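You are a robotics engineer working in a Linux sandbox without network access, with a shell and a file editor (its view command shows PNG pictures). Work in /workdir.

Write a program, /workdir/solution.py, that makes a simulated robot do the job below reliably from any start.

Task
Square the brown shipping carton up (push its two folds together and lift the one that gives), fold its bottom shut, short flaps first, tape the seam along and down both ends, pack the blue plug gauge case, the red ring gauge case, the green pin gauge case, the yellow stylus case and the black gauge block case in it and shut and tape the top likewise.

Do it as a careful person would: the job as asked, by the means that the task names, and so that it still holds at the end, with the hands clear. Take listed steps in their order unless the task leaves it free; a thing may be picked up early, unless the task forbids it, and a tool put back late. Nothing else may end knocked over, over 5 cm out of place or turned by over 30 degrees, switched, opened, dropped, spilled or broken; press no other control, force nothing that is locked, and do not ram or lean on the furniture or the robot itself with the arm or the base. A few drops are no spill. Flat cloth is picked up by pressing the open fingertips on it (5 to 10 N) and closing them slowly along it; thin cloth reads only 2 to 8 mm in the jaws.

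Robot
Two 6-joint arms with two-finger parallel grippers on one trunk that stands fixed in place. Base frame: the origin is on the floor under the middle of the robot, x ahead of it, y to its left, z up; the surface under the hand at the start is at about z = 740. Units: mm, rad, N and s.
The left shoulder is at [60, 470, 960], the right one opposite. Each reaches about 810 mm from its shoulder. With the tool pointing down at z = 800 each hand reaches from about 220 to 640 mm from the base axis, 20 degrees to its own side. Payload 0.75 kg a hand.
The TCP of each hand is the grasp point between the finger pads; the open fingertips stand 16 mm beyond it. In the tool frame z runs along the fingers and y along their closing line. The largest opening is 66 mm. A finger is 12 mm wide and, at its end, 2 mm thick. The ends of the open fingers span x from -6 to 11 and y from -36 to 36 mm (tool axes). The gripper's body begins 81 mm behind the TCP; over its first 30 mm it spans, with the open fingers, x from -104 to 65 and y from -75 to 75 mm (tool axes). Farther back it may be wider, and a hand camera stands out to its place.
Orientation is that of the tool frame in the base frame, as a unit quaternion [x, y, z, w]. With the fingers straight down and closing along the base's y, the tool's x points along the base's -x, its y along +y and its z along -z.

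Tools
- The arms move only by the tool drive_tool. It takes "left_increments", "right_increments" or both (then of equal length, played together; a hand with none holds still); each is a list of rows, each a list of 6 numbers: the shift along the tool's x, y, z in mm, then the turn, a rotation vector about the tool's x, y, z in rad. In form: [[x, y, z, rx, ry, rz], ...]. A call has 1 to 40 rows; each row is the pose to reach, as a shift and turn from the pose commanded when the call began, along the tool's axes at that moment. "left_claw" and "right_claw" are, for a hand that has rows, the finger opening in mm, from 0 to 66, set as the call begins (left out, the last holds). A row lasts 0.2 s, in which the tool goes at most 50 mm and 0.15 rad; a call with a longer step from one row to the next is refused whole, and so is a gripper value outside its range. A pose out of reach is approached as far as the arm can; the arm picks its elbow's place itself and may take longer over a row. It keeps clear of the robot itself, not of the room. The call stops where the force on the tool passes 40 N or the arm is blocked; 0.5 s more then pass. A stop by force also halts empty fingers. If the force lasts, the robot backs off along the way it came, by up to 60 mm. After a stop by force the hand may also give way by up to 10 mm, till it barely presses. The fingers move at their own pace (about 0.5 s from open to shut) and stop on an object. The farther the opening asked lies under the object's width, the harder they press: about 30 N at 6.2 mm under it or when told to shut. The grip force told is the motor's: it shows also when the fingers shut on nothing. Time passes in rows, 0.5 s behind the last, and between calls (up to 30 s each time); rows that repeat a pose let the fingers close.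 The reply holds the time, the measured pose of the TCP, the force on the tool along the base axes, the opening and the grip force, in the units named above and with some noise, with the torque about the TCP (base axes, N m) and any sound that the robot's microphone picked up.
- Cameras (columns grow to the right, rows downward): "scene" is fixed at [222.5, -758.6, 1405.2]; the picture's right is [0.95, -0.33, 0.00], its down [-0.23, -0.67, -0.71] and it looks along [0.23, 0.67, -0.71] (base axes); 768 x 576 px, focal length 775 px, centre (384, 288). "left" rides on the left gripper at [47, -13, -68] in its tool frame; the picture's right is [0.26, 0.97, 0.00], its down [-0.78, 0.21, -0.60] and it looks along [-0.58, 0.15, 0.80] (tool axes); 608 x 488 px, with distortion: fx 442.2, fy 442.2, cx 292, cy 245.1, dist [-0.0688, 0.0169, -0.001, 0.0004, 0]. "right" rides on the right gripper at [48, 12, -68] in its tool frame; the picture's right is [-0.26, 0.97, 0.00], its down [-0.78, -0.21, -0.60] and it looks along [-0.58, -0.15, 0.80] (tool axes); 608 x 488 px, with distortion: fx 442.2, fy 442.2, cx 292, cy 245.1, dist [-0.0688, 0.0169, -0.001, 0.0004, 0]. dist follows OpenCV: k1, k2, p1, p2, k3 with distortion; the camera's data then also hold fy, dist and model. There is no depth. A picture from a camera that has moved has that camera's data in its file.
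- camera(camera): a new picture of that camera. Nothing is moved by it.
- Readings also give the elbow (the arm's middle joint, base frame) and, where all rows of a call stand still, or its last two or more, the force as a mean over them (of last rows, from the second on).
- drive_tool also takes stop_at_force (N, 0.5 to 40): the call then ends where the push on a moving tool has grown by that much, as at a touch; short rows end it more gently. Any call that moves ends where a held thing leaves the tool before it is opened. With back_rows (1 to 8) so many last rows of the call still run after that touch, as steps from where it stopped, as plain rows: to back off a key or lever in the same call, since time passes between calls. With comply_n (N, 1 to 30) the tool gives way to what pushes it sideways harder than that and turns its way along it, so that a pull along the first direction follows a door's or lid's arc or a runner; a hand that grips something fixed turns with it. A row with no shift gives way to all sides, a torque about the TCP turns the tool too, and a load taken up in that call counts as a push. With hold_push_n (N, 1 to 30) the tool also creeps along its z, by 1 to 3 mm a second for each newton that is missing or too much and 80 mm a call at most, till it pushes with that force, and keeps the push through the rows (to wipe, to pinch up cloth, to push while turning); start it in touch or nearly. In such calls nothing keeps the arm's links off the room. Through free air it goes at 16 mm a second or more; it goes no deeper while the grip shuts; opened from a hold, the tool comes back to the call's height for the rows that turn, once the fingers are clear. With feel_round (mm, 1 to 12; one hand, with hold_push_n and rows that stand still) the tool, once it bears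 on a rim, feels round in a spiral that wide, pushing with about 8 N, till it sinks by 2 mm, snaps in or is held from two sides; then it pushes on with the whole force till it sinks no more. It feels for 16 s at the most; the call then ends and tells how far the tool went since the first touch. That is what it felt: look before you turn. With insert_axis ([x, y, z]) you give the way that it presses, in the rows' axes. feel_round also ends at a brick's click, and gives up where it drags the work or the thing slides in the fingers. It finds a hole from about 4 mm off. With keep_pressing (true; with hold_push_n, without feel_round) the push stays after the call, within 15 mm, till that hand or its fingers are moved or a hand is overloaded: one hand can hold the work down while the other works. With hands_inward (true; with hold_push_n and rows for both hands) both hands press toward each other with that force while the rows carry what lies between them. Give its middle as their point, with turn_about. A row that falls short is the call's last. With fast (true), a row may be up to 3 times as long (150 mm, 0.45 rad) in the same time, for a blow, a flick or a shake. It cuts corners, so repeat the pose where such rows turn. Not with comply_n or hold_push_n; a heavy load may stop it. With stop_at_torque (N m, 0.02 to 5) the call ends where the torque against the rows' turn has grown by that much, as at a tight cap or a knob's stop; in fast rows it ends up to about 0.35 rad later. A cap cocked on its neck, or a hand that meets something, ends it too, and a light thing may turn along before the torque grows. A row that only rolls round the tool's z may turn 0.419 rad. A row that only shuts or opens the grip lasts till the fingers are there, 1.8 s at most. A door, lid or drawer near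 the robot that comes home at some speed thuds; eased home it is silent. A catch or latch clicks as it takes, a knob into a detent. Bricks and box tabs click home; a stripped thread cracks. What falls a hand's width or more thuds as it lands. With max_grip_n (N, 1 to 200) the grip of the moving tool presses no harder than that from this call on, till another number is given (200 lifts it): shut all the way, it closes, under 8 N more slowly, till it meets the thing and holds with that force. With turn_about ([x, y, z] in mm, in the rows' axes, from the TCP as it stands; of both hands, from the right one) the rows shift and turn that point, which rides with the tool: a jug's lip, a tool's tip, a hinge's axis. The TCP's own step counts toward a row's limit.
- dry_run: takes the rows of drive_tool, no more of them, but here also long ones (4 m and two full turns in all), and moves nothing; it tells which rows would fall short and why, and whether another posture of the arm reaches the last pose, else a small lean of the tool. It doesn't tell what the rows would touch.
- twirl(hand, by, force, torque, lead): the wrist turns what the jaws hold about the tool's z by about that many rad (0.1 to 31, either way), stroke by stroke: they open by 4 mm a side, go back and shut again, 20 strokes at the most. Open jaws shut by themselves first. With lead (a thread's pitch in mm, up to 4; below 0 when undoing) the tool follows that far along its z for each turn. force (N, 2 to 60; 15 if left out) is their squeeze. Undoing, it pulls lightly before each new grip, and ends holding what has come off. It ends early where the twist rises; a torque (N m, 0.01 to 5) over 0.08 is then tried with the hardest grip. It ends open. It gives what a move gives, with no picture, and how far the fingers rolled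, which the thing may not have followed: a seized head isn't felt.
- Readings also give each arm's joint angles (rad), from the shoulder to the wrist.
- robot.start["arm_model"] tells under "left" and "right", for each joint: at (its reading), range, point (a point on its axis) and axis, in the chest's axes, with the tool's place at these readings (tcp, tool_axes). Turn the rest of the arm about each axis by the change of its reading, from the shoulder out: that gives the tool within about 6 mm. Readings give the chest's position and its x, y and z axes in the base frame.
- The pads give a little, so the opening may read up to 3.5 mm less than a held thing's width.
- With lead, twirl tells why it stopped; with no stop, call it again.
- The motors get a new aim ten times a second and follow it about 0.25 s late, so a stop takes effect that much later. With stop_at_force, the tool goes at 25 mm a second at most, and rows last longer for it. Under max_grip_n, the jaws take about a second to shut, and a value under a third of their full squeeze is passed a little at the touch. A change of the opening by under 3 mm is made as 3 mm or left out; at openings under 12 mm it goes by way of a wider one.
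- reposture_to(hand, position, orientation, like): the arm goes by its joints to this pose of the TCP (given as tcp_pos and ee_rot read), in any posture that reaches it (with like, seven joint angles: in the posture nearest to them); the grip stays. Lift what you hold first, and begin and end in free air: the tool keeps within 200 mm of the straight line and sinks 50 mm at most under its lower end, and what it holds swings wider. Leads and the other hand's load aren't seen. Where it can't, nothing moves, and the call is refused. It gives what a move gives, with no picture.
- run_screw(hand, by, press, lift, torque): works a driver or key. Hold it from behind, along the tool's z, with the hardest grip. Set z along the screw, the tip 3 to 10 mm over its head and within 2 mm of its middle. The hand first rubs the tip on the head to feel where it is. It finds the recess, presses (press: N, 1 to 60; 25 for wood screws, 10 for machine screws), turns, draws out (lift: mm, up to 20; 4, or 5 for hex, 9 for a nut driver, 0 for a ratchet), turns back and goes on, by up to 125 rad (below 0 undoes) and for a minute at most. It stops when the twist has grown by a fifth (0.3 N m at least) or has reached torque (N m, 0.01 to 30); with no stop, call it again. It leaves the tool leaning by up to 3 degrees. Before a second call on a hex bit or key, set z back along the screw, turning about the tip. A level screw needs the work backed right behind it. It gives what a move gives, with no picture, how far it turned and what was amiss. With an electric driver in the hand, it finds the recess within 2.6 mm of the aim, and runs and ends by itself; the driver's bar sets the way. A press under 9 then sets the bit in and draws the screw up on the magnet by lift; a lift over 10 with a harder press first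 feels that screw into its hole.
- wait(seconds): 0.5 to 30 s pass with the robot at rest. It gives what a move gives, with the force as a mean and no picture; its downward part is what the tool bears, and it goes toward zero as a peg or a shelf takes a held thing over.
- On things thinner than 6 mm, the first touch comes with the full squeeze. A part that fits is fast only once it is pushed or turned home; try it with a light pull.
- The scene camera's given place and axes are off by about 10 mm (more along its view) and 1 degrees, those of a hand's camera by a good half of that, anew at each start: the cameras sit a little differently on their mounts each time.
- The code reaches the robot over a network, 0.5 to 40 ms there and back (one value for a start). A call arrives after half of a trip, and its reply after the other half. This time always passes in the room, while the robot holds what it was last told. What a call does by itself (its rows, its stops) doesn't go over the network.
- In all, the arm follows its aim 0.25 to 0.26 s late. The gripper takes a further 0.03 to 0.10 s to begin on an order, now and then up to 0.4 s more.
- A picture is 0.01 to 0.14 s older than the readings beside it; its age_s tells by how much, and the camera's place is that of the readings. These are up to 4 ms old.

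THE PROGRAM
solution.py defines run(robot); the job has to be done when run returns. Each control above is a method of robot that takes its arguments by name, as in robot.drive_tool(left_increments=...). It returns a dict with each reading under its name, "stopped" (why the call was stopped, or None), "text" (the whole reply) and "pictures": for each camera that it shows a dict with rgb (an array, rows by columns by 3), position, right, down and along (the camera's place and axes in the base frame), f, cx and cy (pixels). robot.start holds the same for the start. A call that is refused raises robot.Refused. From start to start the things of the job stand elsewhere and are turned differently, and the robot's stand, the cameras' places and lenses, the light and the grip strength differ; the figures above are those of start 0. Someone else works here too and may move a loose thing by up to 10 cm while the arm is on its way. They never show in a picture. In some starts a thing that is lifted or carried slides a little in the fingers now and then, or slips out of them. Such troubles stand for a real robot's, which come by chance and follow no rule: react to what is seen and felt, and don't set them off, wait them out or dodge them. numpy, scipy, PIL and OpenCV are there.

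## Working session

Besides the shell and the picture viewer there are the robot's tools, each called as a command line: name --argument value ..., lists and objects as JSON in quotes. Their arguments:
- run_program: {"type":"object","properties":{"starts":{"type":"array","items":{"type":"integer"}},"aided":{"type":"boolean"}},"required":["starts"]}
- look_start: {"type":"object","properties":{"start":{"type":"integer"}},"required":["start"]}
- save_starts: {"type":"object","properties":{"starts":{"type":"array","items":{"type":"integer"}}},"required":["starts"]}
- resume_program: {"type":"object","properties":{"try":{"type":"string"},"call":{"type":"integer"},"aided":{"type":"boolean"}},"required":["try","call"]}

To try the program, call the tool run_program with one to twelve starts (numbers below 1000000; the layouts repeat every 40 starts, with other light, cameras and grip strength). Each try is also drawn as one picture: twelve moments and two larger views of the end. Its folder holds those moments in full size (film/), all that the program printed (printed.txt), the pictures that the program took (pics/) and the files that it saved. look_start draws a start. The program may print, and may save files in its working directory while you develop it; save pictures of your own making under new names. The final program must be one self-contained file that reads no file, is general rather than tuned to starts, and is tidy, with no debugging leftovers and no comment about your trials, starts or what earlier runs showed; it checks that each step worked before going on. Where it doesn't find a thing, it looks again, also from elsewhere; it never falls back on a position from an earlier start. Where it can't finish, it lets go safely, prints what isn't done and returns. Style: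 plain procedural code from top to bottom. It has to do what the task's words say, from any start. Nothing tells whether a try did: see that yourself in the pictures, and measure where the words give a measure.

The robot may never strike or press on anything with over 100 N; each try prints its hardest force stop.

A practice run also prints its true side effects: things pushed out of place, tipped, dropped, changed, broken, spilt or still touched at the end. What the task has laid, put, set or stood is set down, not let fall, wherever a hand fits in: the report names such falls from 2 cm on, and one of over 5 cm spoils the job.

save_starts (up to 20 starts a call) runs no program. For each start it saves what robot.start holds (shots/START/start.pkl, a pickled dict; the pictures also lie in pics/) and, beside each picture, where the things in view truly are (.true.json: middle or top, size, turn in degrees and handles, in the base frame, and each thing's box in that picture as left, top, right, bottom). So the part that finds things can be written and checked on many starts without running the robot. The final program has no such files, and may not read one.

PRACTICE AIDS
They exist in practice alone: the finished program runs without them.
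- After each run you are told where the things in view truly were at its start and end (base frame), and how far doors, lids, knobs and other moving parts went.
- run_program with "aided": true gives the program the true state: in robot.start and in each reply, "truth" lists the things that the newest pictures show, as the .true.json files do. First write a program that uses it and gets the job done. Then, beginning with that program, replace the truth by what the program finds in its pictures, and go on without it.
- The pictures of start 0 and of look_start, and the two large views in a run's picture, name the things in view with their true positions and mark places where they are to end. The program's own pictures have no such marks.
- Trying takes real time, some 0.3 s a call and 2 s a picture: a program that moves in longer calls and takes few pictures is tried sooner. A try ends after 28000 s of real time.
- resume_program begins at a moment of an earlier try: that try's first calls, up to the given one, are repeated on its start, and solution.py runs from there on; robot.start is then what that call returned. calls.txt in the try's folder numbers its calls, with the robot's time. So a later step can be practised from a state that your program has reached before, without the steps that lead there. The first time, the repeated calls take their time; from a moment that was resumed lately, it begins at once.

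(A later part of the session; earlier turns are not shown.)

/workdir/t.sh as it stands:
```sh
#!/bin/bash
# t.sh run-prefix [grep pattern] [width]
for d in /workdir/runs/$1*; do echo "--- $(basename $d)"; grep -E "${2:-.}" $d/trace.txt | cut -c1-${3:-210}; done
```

View /workdir/runs/067_start451/film.png

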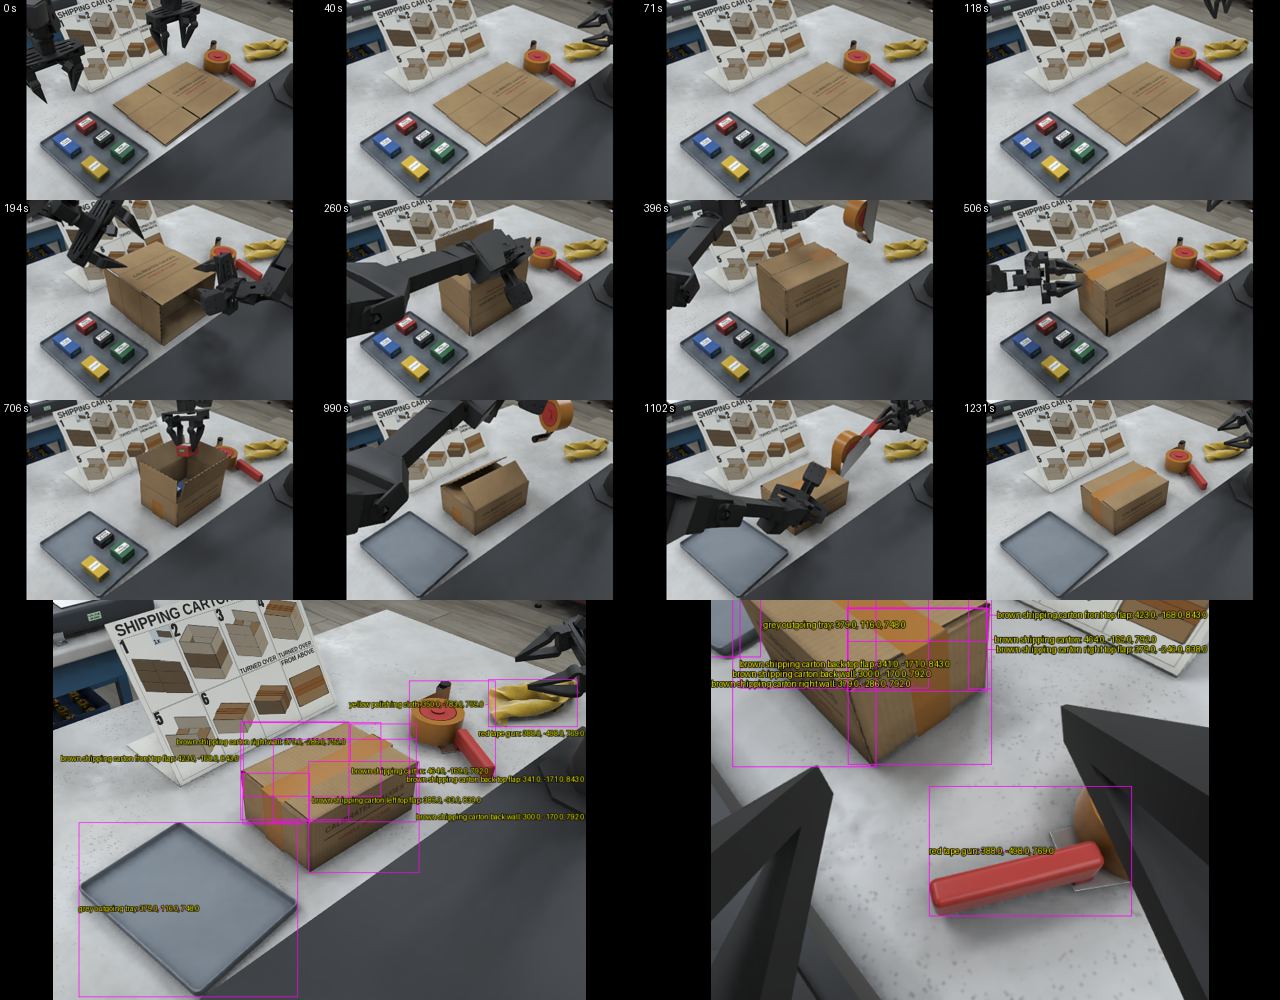

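```bash
cd /workdir; for s in 118 202 247; do ./t.sh 067_start$s '===|!!| \. ' 170 | grep -v ' (blue|red|green|yellow|black) \[' | awk '!(/locate/ && seen[$2]++>0)' | sed -n '9,200p' | cut -c1-170| head -42; done
```

```text
   . 47 black [430 120 -2] [81 89] [430 120 758] y-90
=== step 1 slide_gun call 47 t=102 real 194
   . 47 lay [0 -45] 18 12.42
   . 49 gun [435 -472 0] [88 90] [434 -470 769] y0
   . 56 gun [440 -513 3] [90 96] [438 -514 769] y2
=== step 2 square call 56 t=120 real 226
   . 60 locate side [411 -179] [0 1 -1 3 -1 6] q0.85 | M[410 -180 747] y-0 t-0,-0
   . 60 plan [-15 -20] 0.0 0 9
   . 69 locate side [398 -195] [0 1 0 -11 -1 6] q0.82 | M[398 -198 747] y-0 t-0,-0
   . 69 plan [0 0] 0.0 0 8
   . 86 locate side [401 -108] [-1 93 -3 3 2 0] q0.89 | LW=93 M[400 -110 823] y-1 t-0,0
=== step 3 stand_up call 86 t=203 real 385
   . 86 place [385 -165 0] 19.79
   . 96 locate flaps [385 -152] [0 81 1 -1 1 0] q0.93 | LW=83 M[385 -153 871] y0 t0,90
=== step 4 bring_back call 96 t=226 real 424
   . 96 place [385 -165 0] 19.79
=== step 5 fold_short call 96 t=226 real 424
=== step 6 fold_long call 103 t=263 real 472
   . 107 locate flaps [385 -146] [-1 87 -1 90 -1 90] q0.79 | LBF=94 LW=88 RBF=96 M[385 -150 871] y-1 t-0,90
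=== step 7 tape_up call 114 t=311 real 534
   . 116 gun [441 -514 3] [88 83] [438 -514 769] y2
   . 118 again [-1 0 0] 0.77
   . 129 held [11 223 -1 -3] 0.32 roller[397 -366 926] sw11 rock0 rel[211 32 3]
  !!  Trouble('the tape gun is not to be seen in the hand') ['tape_up:374', 'hang_gun:329', 'measure_gun:303', 'check:29']
   . 135 lay [0 -45] 18 12.42
   . 146 locate flaps [384 -154] [-6 89 57 90 54 90] q0.80 | BBF=53 FBF=53 LBF=88 LW=89 RBF=92 M[385 -153 871] y-6 t0,90
   . 148 gun [426 -516 1] [82 96] [424 -515 769] y0
   . 150 again [-2 1 0] 0.76
   . 159 held [15 218 2 -5] 0.3 roller[377 -367 925] sw12 rock1 rel[214 13 2]
  !!  Trouble('the tape gun is not to be seen in the hand') ['tape_up:374', 'hang_gun:329', 'measure_gun:303', 'check:29']
   . 165 lay [-60 -45] 30 8.71
   . 176 locate flaps [385 -154] [-5 88 55 90 56 90] q0.98 | BBF=53 FBF=53 LBF=88 LW=89 RBF=92 M[385 -153 871] y-6 t-0,90
   . 178 gun [367 -514 1] [71 92] [365 -514 769] y0
   . 180 again [0 0 0] 0.0
  !!  Trouble('the tape gun has been moved') ['tape_up:373', 'take_gun:313', 'check:29']
   . 192 locate flaps [385 -152] [-5 86 53 90 56 90] q0.98 | BBF=53 FBF=53 LBF=88 LW=89 M[386 -153 871] y-6 t0,90
   . 194 gun None [9 86] [365 -514 769] y0
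   . 196 gun [367 -513 1] [50 64] [365 -514 769] y0
   . 198 again [0 0 0] 0.0
  !!  Trouble('the tape gun has been moved') ['tape_up:373', 'take_gun:313', 'check:29']
   . 210 locate flaps [385 -153] [-6 86 54 90 56 90] q0.95 | BBF=53 FBF=53 LBF=88 LW=89 M[386 -153 871] y-6 t0,90
   . 47 black [414 295 -2] [67 71] [411 294 758] y91
=== step 1 slide_gun call 47 t=100 real 207
   . 47 lay [0 -45] 30 12.65
   . 49 gun [459 -379 -10] [89 93] [456 -378 769] y-10
   . 56 gun [461 -422 -11] [88 93] [457 -422 769] y-11
=== step 2 square call 56 t=117 real 239
   . 60 locate side [491 -78] [-16 1 4 0 -1 6] q0.82 | M[487 -78 746] y-16 t-0,0
   . 60 plan [-120 -80] 12.0 0 10
   . 70 locate side [371 -159] [-4 1 6 -1 0 6] q0.93 | M[368 -158 747] y-4 t-0,0
   . 70 plan [0 0] 0.0 0 9
   . 87 locate side [377 -70] [-6 92 6 -1 -1 -1] q0.86 | LW=93 M[374 -73 823] y-5 t-0,0
=== step 3 stand_up call 87 t=210 real 444
   . 87 place [370 -165 0] 12.6
   . 97 locate flaps [367 -148] [-1 81 2 -1 0 2] q0.89 | LW=80 M[367 -147 872] y-1 t-0,90
=== step 4 bring_back call 97 t=233 real 491
   . 97 place [370 -165 0] 12.6
=== step 5 fold_short call 97 t=233 real 491
=== step 6 fold_long call 104 t=271 real 543
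   . 108 locate flaps [368 -143] [-3 87 -1 90 -2 90] q0.76 | LBF=97 LW=88 RBF=98 M[367 -147 871] y-3 t-0,90
=== step 7 tape_up call 115 t=317 real 609
   . 117 gun [461 -423 -10] [89 92] [457 -422 769] y-11
   . 119 again [-1 -1 0] 0.76
   . 128 held [16 242 -2 0] 0.82 roller[369 -372 921] sw15 rock1 rel[221 29 -3]
   . 134 held [26 243 -2 0] 0.83 roller[356 -410 915] sw25 rock1 rel[261 20 -8]
   . 138 locate flaps [369 -149] [-7 87 51 90 53 90] q0.91 | BBF=53 FBF=53 LBF=88 LW=88 M[366 -149 871] y-7 t-0,90
   . 148 heard rip, rip, riprip | rip, rip | snap
   . 154 held [24 245 -4 4] 0.66 roller[360 -415 917] sw24 rock5 rel[273 25 -6]
   . 158 locate flaps [372 -140] [-6 87 90 90 90 90] q0.86 | BBF=90 FBF=90 LBF=91 LW=88 RBF=92 M[368 -141 871] y-7 t0,90
   . 158 seam 0.19407801 -1.0 -1.43
   . 169 heard rip, rip, rip, riprip, rip, rip, rip, rip, riprip | rip, rip | snap
   . 170 lay [0 -45] 30 11.88
   . 177 gun [459 -425 -11] [93 98] [456 -424 769] y-11 old
   . 181 locate flaps [376 -136] [-4 87 90 90 90 90] q0.84 | BBF=90 FBF=90 LBF=91 LW=89 RBF=92 M[374 -138 871] y-5 t-0,90
   . 181 seam 0.014755466 2.0 -0.57
   . 183 tint [-23 306 221] [7 4 4 3 4 5 7 8 7 5 3 2 0 0 2 20 18 18]
   . 185 tint [-22 -257 272] [15 16 17 2 -3 -3 -3 -1 2 5 8 11 13 15 16 16 15 13]
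=== step 8 turn_over call 185 t=519 real 1178
   . 189 locate flaps [376 -140] [-5 87 90 90 90 90] q0.90 | BBF=90 FBF=90 LBF=91 LW=89 RBF=92 M[374 -138 871] y-5 t0,90
   . 189 seam 0.013890085 10.0 4.58
   . 189 place [370 -105 0] 12.0
   . 202 locate side [329 -103] [0 89 89 90 90 90] q0.97 | BBF=90 LBF=90 LW=89 M[327 -104 824] y-0 t0,0
   . 202 place [385 -120 0] 12.22
   . 47 black [522 28 -1] [70 75] [529 22 758] y-85
=== step 1 slide_gun call 47 t=98 real 176
   . 47 lay [0 -45] 30 7.41
   . 49 gun [496 -547 -3] [84 93] [497 -550 769] y-4
   . 56 gun [497 -595 0] [90 92] [498 -600 769] y-1
=== step 2 square call 56 t=115 real 208
   . 60 locate side [508 -272] [11 2 4 1 0 5] q0.88 | M[514 -279 747] y10 t-0,-0
   . 60 plan [-60 -20] 0.0 0 9
   . 69 locate side [451 -293] [10 2 7 1 -1 7] q0.95 | M[456 -299 747] y10 t-0,-0
   . 69 plan [0 0] 0.0 8 11
   . 86 locate side [441 -210] [9 93 6 0 1 0] q0.91 | LW=93 M[447 -217 823] y9 t0,-0
=== step 3 stand_up call 86 t=201 real 365
   . 86 place [400 -180 0] 11.0
   . 96 locate flaps [398 -180] [1 90 -1 -2 1 1] q0.76 | LW=91 M[403 -186 872] y-1 t0,90
=== step 4 bring_back call 96 t=223 real 401
   . 96 place [400 -180 0] 11.0
=== step 5 fold_short call 96 t=223 real 401
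=== step 6 fold_long call 103 t=260 real 455
   . 107 locate flaps [395 -174] [-1 88 1 90 0 90] q0.85 | LBF=82 LW=90 RBF=94 M[403 -182 871] y-2 t-0,90
=== step 7 tape_up call 114 t=305 real 511
   . 116 gun [497 -596 0] [91 80] [498 -600 769] y-1
   . 118 again [-2 0 0] 0.81
   . 130 held [8 242 -1 0] 0.69 roller[418 -377 930] sw7 rock0 rel[170 39 7]
   . 136 held [25 244 -2 0] 0.78 roller[397 -447 917] sw24 rock0 rel[242 45 -7]
   . 140 locate flaps [442 -200] [-22 89 37 90 37 90] q0.82 | BBF=36 FBF=-4 LBF=86 LW=90 RBF=93 M[447 -205 871] y-22 t0,90
  !!  Trouble('an arm does not reach that far') ['tape_up:375', 'strip:345', 'approach:23', 'move:196']
   . 147 lay [-30 -45] 30 9.91
   . 158 locate flaps [446 -199] [-19 87 20 90 35 90] q0.78 | BBF=36 LBF=83 LW=88 RBF=93 M[452 -204 871] y-20 t0,90
   . 160 gun [461 -594 -4] [85 92] [463 -596 769] y-5
   . 162 again [-1 3 0] 0.78
   . 171 held [7 245 -1 0] 0.66 roller[386 -381 930] sw6 rock1 rel[188 -1 6]
   . 177 held [26 246 -1 -1] 0.74 roller[364 -452 914] sw24 rock0 rel[262 2 -9]
   . 181 locate flaps [446 -197] [-19 86 4 90 35 90] q0.79 | BBF=36 LBF=83 LW=88 RBF=93 M[452 -205 871] y-20 t-0,90
  !!  Trouble('an arm does not reach that far') ['tape_up:375', 'strip:345', 'approach:23', 'move:196']
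   . 188 lay [-30 -45] 30 10.2
   . 199 locate flaps [446 -199] [-19 87 3 90 35 90] q0.89 | BBF=36 LBF=83 LW=88 RBF=93 M[452 -204 871] y-20 t0,90
   . 201 gun [460 -595 -4] [85 93] [462 -596 769] y-4
   . 203 again [-1 4 0] 0.82
   . 212 held [8 246 0 0] 0.62 roller[386 -383 928] sw7 rock1 rel[191 -1 5]
   . 218 held [26 247 -1 1] 0.62 roller[362 -451 915] sw24 rock0 rel[263 1 -8]
   . 222 locate flaps [448 -197] [-18 85 3 90 37 90] q0.58 | BBF=36 LBF=83 LW=88 RBF=93 M[452 -204 871] y-20 t0,90
   . 226 locate flaps [445 -199] [-20 85 3 90 36 90] q0.67 | BBF=36 LBF=83 LW=88 RBF=93 M[452 -205 871] y-20 t-0,90
```

```bash
cd /workdir; for s in 400 385; do ./t.sh 067_start$s . 190 | sed -n '/step 8 turn_over/,/step 10/p' | awk '!(/locate/ && seen[$2]++>0)'; done;  ./t.sh 067_start451 . 190 | sed -n '/step 8 turn_over/,/step 9/p' | grep '^#'
```

```text
=== step 8 turn_over call 184 t=513 real 1133
   . 188 locate bottom [386 -154] [-3 87 1 0 0 -5] q0.82 | BBF=90 FBF=90 LBF=92 LW=89 RBF=94 M[393 -149 871] y-2 t0,90
=== step 9 spread call 188 t=515 real 1140
#191 approach<spread l[334 -118 927] e[7 -2 18] F[3 4 18] w0 r[455 -107 926] e[5 1 17] F[5 -2 20] w0   | BBF=90 BTF=5 FBF=90 FTF=-4 LBF=92 LW=89 RBF=94 M[400 -149 871] y-2 t-0,90 
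#192 spread l[269 -113 894] e[-1 0 -3] F[5 -8 -2] w0 r[512 -104 922] e[6 7 25] F[-2 -2 14] w0   | BBF=90 BTF=9 FBF=90 LBF=92 LW=89 RBF=94 M[440 -149 884] y-2 t0,104 
#193 spread l[301 -114 907] e[-2 1 -2] F[-7 9 0] w0 r[475 -103 927] e[2 6 18] F[10 8 8] w0   | BBF=90 BTF=7 FBF=90 LBF=92 LW=89 RBF=94 M[412 -148 875] y-2 t0,93 
#194 spread l[319 -115 977] e[0 1 -2] F[0 1 -5] w0 r[456 -108 978] e[-1 0 -1] F[-1 -1 -3] w0   | BBF=90 FBF=90 LBF=92 LW=89 RBF=94 M[402 -150 871] y-4 t-0,90 
   . 198 locate bottom [399 -157] [-1 87 -5 -3 -2 -3] q0.77 | BBF=90 FBF=90 LBF=92 LW=89 RBF=94 M[402 -150 871] y-4 t-0,90
=== step 10 make_room call 198 t=542 real 1203
=== step 8 turn_over call 264 t=722 real 1628
   . 268 locate bottom [383 -153] [-1 90 3 -1 -2 -3] q0.81 | BBF=90 FBF=90 LBF=91 LW=89 RBF=93 M[386 -153 871] y-1 t0,90
=== step 9 spread call 268 t=724 real 1636
#271 approach<spread l[329 -118 927] e[6 -1 18] F[4 3 17] w0 r[451 -105 926] e[6 0 17] F[2 -5 21] w0   | BBF=90 BTF=5 FBF=90 FTF=-5 LBF=91 LW=89 RBF=93 M[393 -153 871] y-1 t-0,90 
#272 spread l[266 -116 894] e[0 0 -2] F[4 -8 -1] w0 r[510 -100 922] e[8 5 26] F[-1 0 13] w0   | BBF=90 BTF=11 FBF=90 LBF=90 LW=89 RBF=93 M[436 -152 883] y-1 t-0,104 
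#273 spread l[299 -115 908] e[0 1 -1] F[-4 8 0] w0 r[470 -100 927] e[1 5 18] F[5 5 8] w0   | BBF=90 BTF=8 FBF=90 LBF=90 LW=89 RBF=93 M[405 -151 874] y-1 t0,93 
#274 spread l[314 -116 976] e[-1 0 -3] F[0 0 -3] w0 r[454 -104 978] e[1 1 -1] F[-1 0 -2] w0   | BBF=90 FBF=90 LBF=90 LW=89 RBF=93 M[395 -152 871] y-2 t0,90 
   . 278 locate bottom [397 -149] [2 88 -3 -1 -1 -1] q0.73 | BBF=90 FBF=90 LBF=90 LW=89 RBF=93 M[395 -152 871] y-2 t-0,90
=== step 10 make_room call 278 t=750 real 1699
#184 approach<quarter_turn l[439 -23 887] e[2 1 0] F[-4 2 2] w40 r[421 -289 887] e[0 0 1] F[-5 0 4] w40   | BBF=90 FBF=90 LBF=91 LW=88 RBF=94 M[388 -156 871] y-3 t-0,90 
#185 quarter_turn<turn_over l[436 -36 885] e[0 0 -1] F[-7 6 4] w40 r[422 -277 887] e[0 0 1] F[-3 -1 3] w40   | BBF=90 FBF=90 LBF=91 LW=88 RBF=94 M[388 -155 871] y-3 t-0,90 
#186 quarter_turn<turn_over l[438 -37 885] e[1 0 -1] F[-6 17 5] w40 r[424 -276 887] e[1 -1 0] F[-4 -13 3] w40   | BBF=90 FBF=90 LBF=91 LW=88 RBF=94 M[389 -155 871] y-3 t0,90 
#187 quarter_turn<turn_over l[348 -29 872] e[3 2 -2] F[3 10 1] w40 r[345 -269 875] e[0 0 1] F[2 -11 1] w40   | BBF=90 FBF=90 LBF=90 LW=88 RBF=92 M[361 -150 832] y0 t-1,0 
#188 quarter_turn<turn_over l[348 -30 866] e[2 1 3] F[-2 18 6] w40 r[344 -269 865] e[-1 0 2] F[-6 -15 7] w40   | BBF=90 FBF=90 LBF=90 LW=88 RBF=92 M[360 -150 824] y-0 t0,0 
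#189 quarter_turn<turn_over l[345 -17 862] e[0 0 -2] F[4 -4 -5] w40 r[347 -283 866] e[1 -1 2] F[-2 0 0] w40   | BBF=90 FBF=90 LBF=90 LW=88 RBF=92 M[360 -150 824] y0 t0,-0 
#190 quarter_turn<turn_over l[345 -11 931] e[0 0 -3] F[4 -5 -3] w40 r[346 -289 933] e[0 0 -1] F[1 0 -5] w40   | BBF=90 LBF=90 LW=88 RBF=92 M[360 -150 824] y0 t0,0 
#197 approach<quarter_turn l[401 -16 868] e[0 0 0] F[-5 4 3] w40 r[403 -282 869] e[-1 0 1] F[2 -1 2] w40   | LBF=90 LW=88 RBF=92 M[360 -150 824] y0 t0,0 
#198 quarter_turn<turn_over l[401 -27 868] e[0 1 -1] F[-5 5 3] w40 r[403 -270 869] e[-1 0 1] F[-2 -1 2] w40   | BBF=90 LBF=90 LW=88 RBF=92 M[360 -150 824] y0 t0,0 
#199 quarter_turn<turn_over l[402 -29 868] e[1 1 -1] F[-7 18 5] w40 r[405 -269 869] e[1 -1 1] F[2 -13 1] w40   | BBF=90 LBF=90 LW=88 RBF=92 M[361 -150 824] y0 t-0,0 
#200 quarter_turn<turn_over l[329 -119 843] e[4 2 -2] F[-3 15 2] w40 r[324 -358 846] e[-1 0 1] F[1 -8 2] w40   | BBF=90 LBF=90 LW=88 RBF=90 M[371 -240 801] y-1 t0,-89 
#201 quarter_turn<turn_over l[329 -120 834] e[4 1 1] F[-3 20 5] w40 r[324 -359 836] e[-1 0 2] F[-5 -9 8] w40   | BBF=90 LBF=90 LW=88 RBF=90 M[370 -240 793] y-1 t0,-90 
#202 quarter_turn<turn_over l[325 -106 833] e[0 1 -2] F[5 -6 -4] w40 r[326 -373 835] e[1 0 1] F[-3 1 2] w40   | BBF=90 LBF=90 LW=88 RBF=90 M[370 -241 793] y-1 t0,-90 
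#203 quarter_turn<turn_over l[325 -101 902] e[0 1 -2] F[5 -6 -4] w40 r[326 -379 904] e[0 0 -1] F[5 -1 -3] w40   | LBF=90 LW=88 RBF=90 M[370 -241 793] y-1 t0,-90 
```

```bash
cd /workdir; ./t.sh 067_start307 . 200 | sed -n '/step 1 /,$p' | awk '!(/locate/ && seen[$2]++>0)' | head -50; ./t.sh 067_start385 . 200 | sed -n '/step 2 /,/step 3/p' | awk '!(/locate/ && seen[$2]++>0)' | head -24
```

```text
=== step 1 slide_gun call 47 t=100 real 194
   . 47 lay [45 -45] 30 15.81
   . 49 gun [350 -333 -9] [86 97] [345 -332 769] y-9
#51 approach<slide r[359 -326 804] e[-3 0 0] F[1 1 2] w0   | M[282 -82 747] y-23 t-0,0 
#52 slide<slide_gun r[358 -327 794] e[-3 -2 -2] F[-1 -1 15] w0   | M[282 -82 747] y-23 t-0,0 
#53 slide<slide_gun r[407 -372 794] e[1 -3 -2] F[-7 0 4] w0   | M[283 -82 746] y-23 t-0,0 
#54 slide<slide_gun r[407 -372 855] e[0 -2 -1] F[0 0 -4] w0   | M[283 -82 746] y-23 t-0,0 
   . 56 gun [397 -374 -7] [89 92] [392 -374 769] y-8
=== step 2 square call 56 t=119 real 227
   . 60 locate side [286 -83] [-23 1 5 0 0 0] q0.90 | M[282 -82 746] y-23 t-0,-0
   . 60 plan [15 -30] 24.0 0 9
#63 approach<slide l[305 94 755] e[-1 1 -2] F[1 -1 2] w0 r[275 -209 757] e[-2 0 0] F[1 1 3] w0   | M[282 -82 747] y-23 t-0,-0 
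#64 slide<lay_out l[305 96 750] e[-2 3 1] F[-2 5 17] w0 r[274 -210 753] e[-2 -1 4] F[-3 -4 33] w0   | M[282 -82 746] y-23 t0,0 
#65 slide<lay_out l[244 55 750] e[-4 -1 1] F[-2 9 11] w0 r[347 -230 753] e[3 2 4] F[-8 -2 17] w0   | M[296 -109 746] y2 t0,0 
#66 slide<lay_out l[247 56 808] e[-1 0 -1] F[-1 0 -2] w0 r[344 -233 806] e[0 -1 -3] F[0 0 -4] w0   | M[296 -109 747] y2 t-0,0 
   . 70 locate side [301 -112] [2 1 7 -1 -1 0] q0.84 | M[297 -109 747] y2 t-0,0
   . 70 plan [0 0] 0.0 0 6
#73 square l[291 100 742] e[-1 3 1] F[-5 14 21] w0 r[308 -331 740] e[-2 -1 1] F[-3 -1 17] w65   | M[297 -109 747] y2 t-0,0 
#74 square l[290 82 742] e[-3 -5 1] F[-5 21 7] w0 r[310 -315 741] e[1 5 1] F[-4 -20 6] w66   | M[297 -113 746] y3 t0,0 
#75 square l[290 81 742] e[-2 -5 1] F[-4 21 9] w0 r[311 -313 775] e[2 1 -1] F[3 -18 -8] w66   | LW=7 M[297 -112 763] y3 t-3,-0 
#76 square l[289 78 742] e[-4 -8 1] F[-3 0 5] w0 r[305 -267 851] e[-2 8 0] F[-2 -3 0] w66   | M[298 -118 747] y3 t-0,0 
#77 square l[289 80 742] e[-3 -6 1] F[2 -10 7] w0 r[301 -223 880] e[-5 6 -5] F[-3 -6 0] w66   | M[298 -118 747] y3 t-0,0 
#78 square l[289 82 742] e[-3 -4 1] F[0 -6 8] w0 r[297 -195 887] e[-7 5 -10] F[-3 -6 0] w66   | M[298 -118 747] y3 t-0,0 
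#79 square l[288 196 939] e[1 -1 -2] F[-1 -1 -3] w0   | M[298 -118 746] y3 t-0,0 
#80 square r[299 -44 841] e[1 -4 -7] F[-5 -11 0] w66   | M[298 -118 747] y3 t-0,0 
#81 square l[291 195 945] e[3 -1 4] F[0 0 -1] w0 r[298 -43 839] e[0 -4 -9] F[0 -2 1] w66   | M[298 -118 747] y3 t-0,0 
#82 square r[305 -204 894] e[1 -1 -2] F[4 6 -1] w66   | M[298 -118 746] y3 t-0,0 
#83 square r[306 -224 953] e[1 -2 -3] F[0 1 -3] w66   | M[298 -118 746] y3 t-0,0 
   . 87 locate side [345 -50] [-23 107 8 -8 -18 -17] q0.17 | M[298 -118 747] y3 t-0,0
   . 91 locate side [335 -86] [6 57 13 -14 -18 -17] q0.25 | M[298 -118 747] y3 t-0,0
   . 95 locate side [298 -76] [3 64 1 4 17 -5] q0.47 | M[298 -118 747] y3 t-0,0
  !!  Trouble('the carton is not to be seen') ['square:219', 'locate:76']
#97 draw_back<recover r[47 -90 1018] e[0 0 0] F[0 -1 -2] w66   | M[298 -118 747] y3 t-0,0 
#98 draw_back<recover r[37 -90 1191] e[-1 1 0] F[2 -8 -6] w66   | M[298 -118 745] y3 t1,0 
#100 draw_back<recover l[474 159 1015] e[0 0 0] F[0 0 -1] w66   | M[298 -118 745] y3 t1,0 
#101 draw_back<recover l[476 199 1193] e[1 1 -3] F[-7 2 -5] w66   | M[373 -38 744] y90 t-0,-0 
   . 107 locate side [299 -66] [4 71 6 2 17 17] q0.27 | M[298 -118 747] y3 t-0,0
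   . 111 locate side [313 -61] [3 74 9 3 17 -17] q0.22 | M[298 -118 747] y3 t-0,0
   . 115 locate side [297 -44] [3 87 -10 6 17 -17] q0.23 | M[298 -118 747] y3 t-0,0
   . 119 locate side [305 -121] [5 0 10 1 5 1] q0.79 | M[298 -118 747] y3 t-0,0
   . 119 plan [0 0] 0.0 0 0
#123 square l[287 91 742] e[0 3 1] F[-8 14 22] w0 r[316 -337 740] e[-8 1 1] F[-3 -2 20] w65   | M[298 -118 747] y3 t-0,0 
#124 square l[289 85 743] e[1 7 2] F[0 -1 0] w0 r[316 -334 741] e[-7 -7 1] F[1 3 6] w66 stopped in row 3 (left hand): the force on the tool passed its limit a  | M[298 -118 747] y3 t-0,0 
  !!  Trouble('stopped in row 3 (left hand): the force on the tool passed its limit at 40 N (the readings are from after the stop); the commanded pose is now the measured one') ['square:207', 'move:21
#128 draw_back<recover r[316 -335 741] e[0 0 0] F[0 0 0] w66   | M[298 -118 747] y3 t-0,0 
#129 draw_back<recover r[317 -333 939] e[1 2 -2] F[1 1 -3] w66   | M[298 -118 747] y3 t-0,0 
#131 draw_back<recover l[289 83 745] e[0 -1 1] F[0 -1 1] w12   | M[298 -118 747] y3 t-0,0 
#132 draw_back<recover l[288 107 938] e[1 0 0] F[-1 0 -4] w12   | M[298 -118 747] y3 t-0,0 
  >> 133 right hand out of reach, approached as far as the arm can row 29 (row 29: the arm would meet the robot's body; short by 6.0 mm and 0.122 rad)
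  >> 136 right hand out of reach, approached as far as the arm can row 1 (row 1: the arm would meet the robot's body; short by 15.0 mm and 0.14 rad)
=== step 2 square call 56 t=116 real 233
   . 60 locate side [337 -225] [-7 0 12 0 -1 0] q0.87 | M[335 -225 746] y-7 t-0,-0
   . 60 plan [0 -60] 0.0 0 14
#62 approach<slide r[335 -226 756] e[-1 -1 -1] F[0 0 3] w0   | M[335 -225 747] y-7 t-0,0 
#63 slide<lay_out r[336 -226 754] e[-1 -1 5] F[-4 -4 24] w0   | M[335 -225 746] y-7 t-0,0 
#64 slide<lay_out r[338 -283 754] e[2 2 5] F[4 7 11] w0   | M[338 -282 746] y-8 t-0,0 
#65 slide<lay_out r[338 -287 808] e[1 -1 -1] F[-1 0 -5] w0   | M[337 -284 746] y-7 t-0,-0 
   . 69 locate side [338 -283] [-7 1 15 0 0 0] q0.87 | M[337 -283 747] y-7 t-0,-0
   . 69 plan [0 0] 0.0 0 13
#72 square l[365 -76 741] e[0 0 0] F[-2 6 9] w0 r[308 -499 741] e[-3 0 2] F[-6 2 19] w65   | M[337 -283 747] y-7 t-0,-0 
#73 square l[350 -94 741] e[-14 -9 0] F[4 -3 4] w0 r[309 -496 741] e[-3 -7 2] F[-3 -1 5] w65 stopped in row 5 (right hand): the force on the tool passed its limit   | M[335 -291 747] y-6 t-0,-0 
  !!  Trouble('stopped in row 5 (right hand): the force on the tool passed its limit at 43 N (the readings are from after the stop); the commanded pose is now the measured one') ['square:207', 'move:2
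#77 draw_back<recover r[308 -496 741] e[0 0 0] F[-4 0 2] w66   | M[336 -292 747] y-6 t-0,-0 
#78 draw_back<recover r[308 -495 941] e[-1 1 0] F[1 0 -3] w66   | M[335 -292 747] y-6 t-0,0 
#80 draw_back<recover l[350 -96 744] e[0 -2 3] F[0 -1 0] w12   | M[334 -303 747] y-6 t-0,0 
#81 draw_back<recover l[354 -71 933] e[1 1 -3] F[0 1 -4] w12   | M[334 -303 747] y-6 t-0,-0 
   . 87 locate side [335 -303] [-6 1 2 5 -1 6] q0.91 | M[334 -303 747] y-6 t-0,-0
   . 91 locate side [334 -303] [-6 1 3 5 1 5] q0.92 | M[334 -303 747] y-6 t-0,-0
   . 91 plan [0 0] 0.0 0 13
#94 square l[356 -95 741] e[-1 0 0] F[-5 10 5] w0 r[311 -519 741] e[-1 0 1] F[-3 1 21] w65   | M[334 -303 746] y-6 t-0,0 
#95 square l[340 -114 741] e[-15 -9 0] F[-7 26 7] w0 r[312 -514 741] e[-1 -4 2] F[-1 -28 20] w66   | M[333 -311 746] y-4 t0,-0 
#96 square l[347 -111 741] e[-8 -6 0] F[-2 21 6] w0 r[311 -505 775] e[-2 0 0] F[-4 -18 -3] w66   | LW=14 M[336 -305 763] y-5 t0,0 
#97 square l[348 -110 741] e[-8 -5 0] F[-1 5 8] w0 r[318 -465 853] e[1 -1 2] F[-2 -8 2] w66   | LW=46 M[340 -285 802] y-5 t0,-0 
#98 square l[348 -109 741] e[-7 -4 0] F[5 -9 2] w0 r[322 -419 885] e[0 0 0] F[-5 -10 12] w66   | LW=66 M[342 -261 818] y-5 t0,-0 
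```

View /workdir/runs/067_start307/film.png

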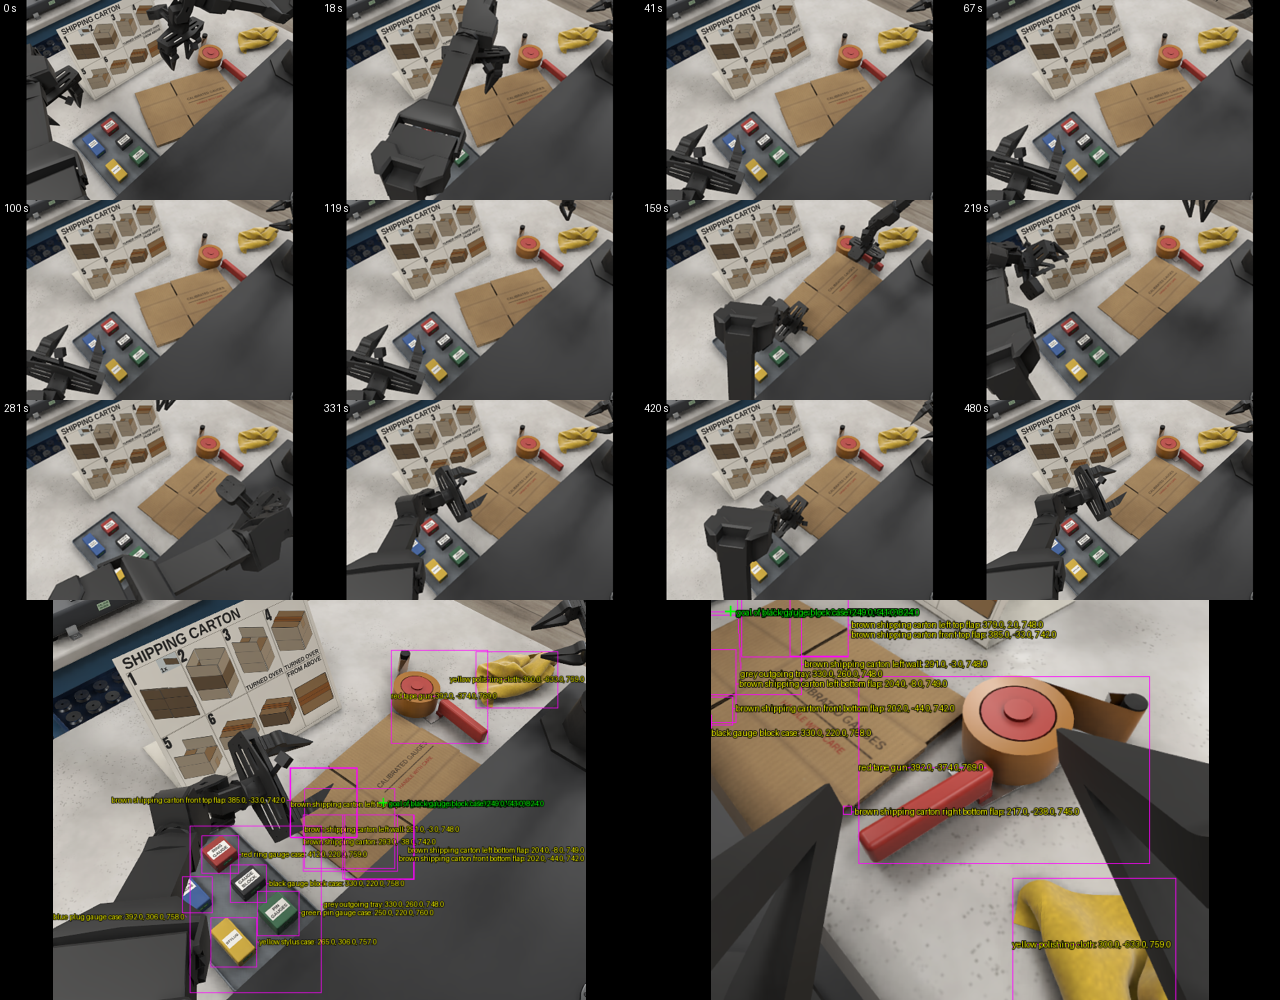

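```bash
cd /workdir; for d in runs/067_start{118,202,247,333,400,451} runs/062_start{2,27,13}; do echo $d; grep -E '^#[0-9]+ square' $d/trace.txt | head -4 | cut -c1-150; done; grep -E '^#[0-9]+ square' runs/067_start307/trace.txt | tail -4 | cut -c1-200; ./t.sh 067_start247 . 200 | sed -n '/step 5 /,/step 7/p'; ./t.sh 067_start451 . 200 | sed -n '/step 5 /,/step 7/p' | grep '^#'
```

```text
runs/067_start118
#72 square l[396 14 741] e[-3 0 0] F[-8 9 12] w0 r[395 -414 740] e[-2 0 1] F[-1 0 11] w66   | M[398 -198 746] y-0 t-0,0 
#73 square l[388 -4 741] e[-11 -8 0] F[-9 25 9] w0 r[395 -404 740] e[-1 0 1] F[-8 -24 10] w66   | M[398 -200 746] y0 t0,0 
#74 square l[391 -3 741] e[-8 -7 0] F[-5 21 7] w0 r[396 -398 775] e[-1 0 -1] F[0 -20 -2] w66   | LW=15 M[400 -196 764] y-0 t0,-0 
#75 square l[392 -3 741] e[-7 -6 0] F[-6 6 7] w0 r[398 -356 853] e[1 1 2] F[-2 -8 2] w66   | LW=46 M[401 -175 802] y0 t0,0 
runs/067_start202
#73 square l[383 53 741] e[-2 3 0] F[-8 10 14] w0 r[354 -377 740] e[-2 0 1] F[-4 -3 15] w65   | M[368 -158 747] y-4 t-0,0 
#74 square l[378 34 741] e[-6 -5 0] F[-6 25 7] w0 r[358 -366 740] e[1 0 1] F[-8 -25 11] w66   | M[368 -162 746] y-3 t0,0 
#75 square l[379 34 741] e[-6 -6 0] F[-4 20 10] w0 r[358 -361 776] e[1 0 1] F[-2 -18 -2] w66   | LW=15 M[369 -160 764] y-3 t0,0 
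#76 square l[379 34 741] e[-5 -5 0] F[-2 6 10] w0 r[361 -320 853] e[1 0 2] F[-5 -10 6] w66   | LW=46 M[370 -139 802] y-3 t0,0 
runs/067_start247
#72 square l[413 -87 740] e[-1 0 -1] F[-6 10 8] w0 r[487 -509 740] e[-2 -1 1] F[-3 0 12] w65   | M[456 -299 746] y10 t-0,0 
#73 square l[407 -105 741] e[-9 -8 0] F[-7 22 4] w0 r[486 -497 740] e[-1 1 1] F[10 -20 5] w66   | M[460 -301 747] y9 t0,-0 
#74 square l[412 -103 741] e[-4 -5 0] F[-2 14 6] w0 r[485 -490 776] e[-1 2 0] F[7 -18 0] w66   | LW=15 M[460 -297 764] y9 t0,0 
#75 square l[412 -101 741] e[-4 -4 0] F[-2 6 4] w0 r[480 -450 852] e[1 2 1] F[2 -6 -1] w66   | LW=46 M[457 -276 801] y10 t0,0 
runs/067_start333
#82 square l[368 -105 741] e[-2 3 0] F[-9 15 14] w0 r[338 -534 741] e[-2 0 2] F[-4 1 16] w65   | M[343 -319 747] y-4 t-0,-0 
#83 square l[356 -127 742] e[-13 -9 1] F[-6 26 6] w0 r[340 -526 741] e[-1 -2 2] F[-3 -25 14] w66   | M[347 -325 747] y-4 t0,-0 
#84 square l[362 -124 741] e[-7 -6 0] F[2 15 8] w0 r[339 -518 775] e[-2 1 -1] F[-2 -18 -2] w66   | LW=14 M[343 -319 764] y-4 t-0,0 
#85 square l[364 -124 742] e[-5 -6 1] F[-1 6 8] w0 r[345 -477 852] e[1 1 1] F[0 -8 0] w66   | LW=46 M[346 -298 801] y-3 t0,-0 
runs/067_start400
#72 square l[325 -65 742] e[-2 0 1] F[-3 9 10] w0 r[328 -492 740] e[-2 0 1] F[-1 -2 21] w66   | M[337 -270 747] y2 t-0,0 
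#73 square l[317 -86 746] e[-10 -10 5] F[-6 18 8] w0 r[328 -484 741] e[-2 -1 1] F[0 -22 17] w66   | M[338 -277 747] y2 t0,-0 
#74 square l[320 -83 744] e[-7 -8 3] F[-2 16 9] w0 r[328 -476 775] e[-2 1 -1] F[1 -19 -2] w66   | LW=14 M[339 -272 763] y1 t-0,-0 
#75 square l[320 -82 742] e[-7 -6 1] F[-1 2 9] w0 r[329 -437 851] e[0 0 1] F[-2 -8 1] w66   | LW=45 M[340 -251 801] y2 t-0,-0 
runs/067_start451
#63 square l[381 -26 741] e[-1 0 0] F[-3 6 8] w0 r[393 -452 741] e[-1 0 2] F[-2 -1 15] w65   | M[387 -238 747] y2 t-0,0 
#64 square l[369 -47 744] e[-13 -11 3] F[-5 16 6] w0 r[393 -445 741] e[-1 -3 2] F[-4 -23 15] w66   | M[387 -243 747] y3 t0,-0 
#65 square l[373 -43 744] e[-9 -8 3] F[-7 20 8] w0 r[394 -437 775] e[0 -1 -1] F[0 -17 -2] w66   | LW=14 M[389 -238 763] y2 t0,-0 
#66 square l[374 -42 741] e[-8 -7 0] F[-6 8 10] w0 r[393 -397 851] e[0 0 0] F[2 -8 0] w66   | LW=45 M[389 -217 801] y2 t0,-0 
runs/062_start2
#73 square l[402 53 741] e[-1 3 0] F[-8 10 15] w0 r[367 -376 740] e[-4 0 1] F[-4 -1 13] w66   | M[384 -157 747] y-4 t-0,0 
#74 square l[396 35 741] e[-6 -5 0] F[-6 23 8] w0 r[371 -366 740] e[0 0 1] F[-7 -24 6] w66   | M[384 -162 747] y-4 t-0,0 
#75 square l[397 34 742] e[-6 -5 1] F[-6 20 7] w0 r[371 -360 776] e[0 0 0] F[-1 -18 -3] w66   | LW=15 M[384 -159 764] y-4 t0,0 
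#76 square l[397 35 741] e[-5 -5 0] F[-7 10 8] w0 r[376 -320 852] e[1 0 1] F[-5 -10 6] w66   | LW=46 M[387 -139 802] y-3 t-0,-0 
runs/062_start27
runs/062_start13
#180 square l[291 102 764] e[-2 23 23] F[1 -2 1] w0 r[179 -631 925] e[-132 -395 39] F[-1 5 2] w66   | M[298 -118 747] y3 t-0,0 
#181 square l[292 104 763] e[-1 25 22] F[0 -2 0] w0 r[182 -651 902] e[-127 -444 5] F[-1 4 2] w66   | M[298 -118 747] y3 t-0,0 
#182 square l[288 202 974] e[2 13 33] F[1 -1 -4] w0   | M[298 -118 745] y3 t1,0 
#183 square r[189 -690 850] e[-111 -643 2] F[1 -4 3] w66 stopped in row 12 (right hand): the force on the tool passed its limit  | M[298 -118 745] y3 t1,0 
=== step 5 fold_short call 96 t=223 real 401
#99 approach<fold_short l[416 -6 951] e[-1 0 -1] F[-6 7 -1] w66 r[425 -351 949] e[-1 0 -3] F[0 0 -2] w66   | LW=91 M[403 -186 872] y-1 t0,90 
#100 fold_short l[419 -57 878] e[1 -4 8] F[4 -8 1] w66 r[425 -301 871] e[0 4 2] F[0 3 5] w66   | LBF=140 LW=91 RBF=148 M[404 -183 871] y-1 t0,90 
#101 fold_short l[418 -57 882] e[-1 -4 12] F[1 -4 0] w66 r[423 -303 868] e[-2 2 -2] F[-1 1 3] w66   | LBF=134 LW=91 RBF=154 M[403 -181 871] y-1 t0,90 
#102 fold_short l[419 -71 932] e[0 -1 0] F[8 -10 2] w66 r[426 -287 931] e[1 0 -2] F[1 0 -4] w66   | LBF=82 LW=90 RBF=94 M[403 -182 871] y-2 t0,90 
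#103 fold_short l[417 -57 1018] e[-2 0 1] F[7 -11 3] w66 r[425 -300 1014] e[0 0 -3] F[0 0 -4] w66   | LBF=82 LW=90 RBF=94 M[403 -182 871] y-2 t0,90 
=== step 6 fold_long call 103 t=260 real 455
   . 107 locate flaps [395 -174] [-1 88 1 90 0 90] q0.85 | LBF=82 LW=90 RBF=94 M[403 -182 871] y-2 t-0,90
#110 approach<fold_long l[288 -128 979] e[-1 -2 -3] F[-2 9 -2] w0 r[504 -121 976] e[0 0 -5] F[9 5 1] w0   | LBF=82 LW=90 RBF=94 M[403 -182 871] y-2 t0,90 
#111 fold_long l[356 -135 918] e[-19 -7 -6] F[-5 -2 6] w0 r[423 -132 920] e[5 -2 -3] F[5 0 4] w0   | BBF=56 FBF=-10 FTF=-4 LBF=93 LW=88 RBF=94 M[443 -196 871] y-10 t0,90 
#112 fold_long l[362 -132 917] e[-12 -4 -6] F[-5 0 9] w0 r[420 -133 916] e[2 -4 -8] F[4 0 5] w0   | BBF=43 FBF=-15 FTF=-4 LBF=96 LW=88 RBF=94 M[446 -201 872] y-12 t-0,90 
#113 fold_long l[351 -128 970] e[0 0 0] F[3 -9 0] w0 r[441 -123 967] e[0 -1 -2] F[-6 -4 -2] w0   | BBF=36 FBF=-4 LBF=86 LW=90 RBF=93 M[447 -205 871] y-22 t0,90 
#114 fold_long l[329 -127 1032] e[-1 0 0] F[0 1 -4] w0 r[462 -121 1029] e[0 0 -3] F[-7 -4 -2] w0   | BBF=36 FBF=-4 LBF=86 LW=90 RBF=93 M[447 -205 871] y-22 t0,90 
=== step 7 tape_up call 114 t=305 real 511
#90 approach<fold_short l[408 13 951] e[0 0 -1] F[-5 5 -2] w66 r[407 -333 949] e[-1 0 -3] F[1 0 -4] w66   | LW=88 M[385 -163 872] y-0 t-0,90 
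#91 fold_short l[407 -38 874] e[0 -3 4] F[8 -13 2] w66 r[408 -282 872] e[0 4 3] F[2 2 6] w66   | LBF=147 LW=89 RBF=148 M[386 -161 871] y-1 t-0,90 
#92 fold_short l[406 -37 877] e[-2 -2 7] F[3 -5 -1] w66 r[407 -285 868] e[-1 1 -1] F[1 2 4] w66   | LBF=145 LW=89 RBF=154 M[385 -161 871] y-1 t-0,90 
#93 fold_short l[407 -51 930] e[0 0 -3] F[6 -10 0] w66 r[407 -268 930] e[-1 0 -2] F[0 0 -4] w66   | LBF=89 LW=89 RBF=94 M[385 -162 871] y-1 t-0,90 
#94 fold_short l[408 -38 1014] e[0 1 -3] F[-1 0 -4] w66 r[408 -281 1013] e[0 1 -3] F[1 0 -3] w66   | LBF=89 LW=89 RBF=94 M[385 -162 871] y-1 t-0,90 
#101 approach<fold_long l[279 -108 983] e[0 -1 2] F[0 4 -2] w0 r[492 -102 978] e[-1 1 -3] F[9 5 1] w0   | LBF=89 LW=89 RBF=94 M[385 -161 871] y-1 t-0,90 
#102 fold_long l[365 -111 927] e[1 -1 4] F[2 -4 13] w0 r[409 -111 927] e[1 0 3] F[4 0 13] w0   | BBF=90 FBF=90 LBF=90 LW=88 RBF=94 M[382 -164 871] y-5 t-0,90 
#103 fold_long l[366 -110 927] e[2 0 3] F[1 0 12] w0 r[408 -111 926] e[1 0 3] F[2 0 12] w0   | BBF=90 FBF=90 LBF=91 LW=88 RBF=94 M[382 -164 871] y-5 t0,90 
#104 fold_long l[341 -110 969] e[0 0 -1] F[3 -8 -2] w0 r[431 -104 968] e[0 0 -1] F[-6 -4 -2] w0   | BBF=53 FBF=53 LBF=89 LW=88 RBF=94 M[382 -163 871] y-5 t-0,90 
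#105 fold_long l[320 -108 1030] e[0 0 -3] F[0 0 -3] w0 r[452 -103 1031] e[0 -1 -2] F[-7 -4 -2] w0   | BBF=53 FBF=53 LBF=89 LW=88 RBF=94 M[382 -163 871] y-5 t-0,90 
```

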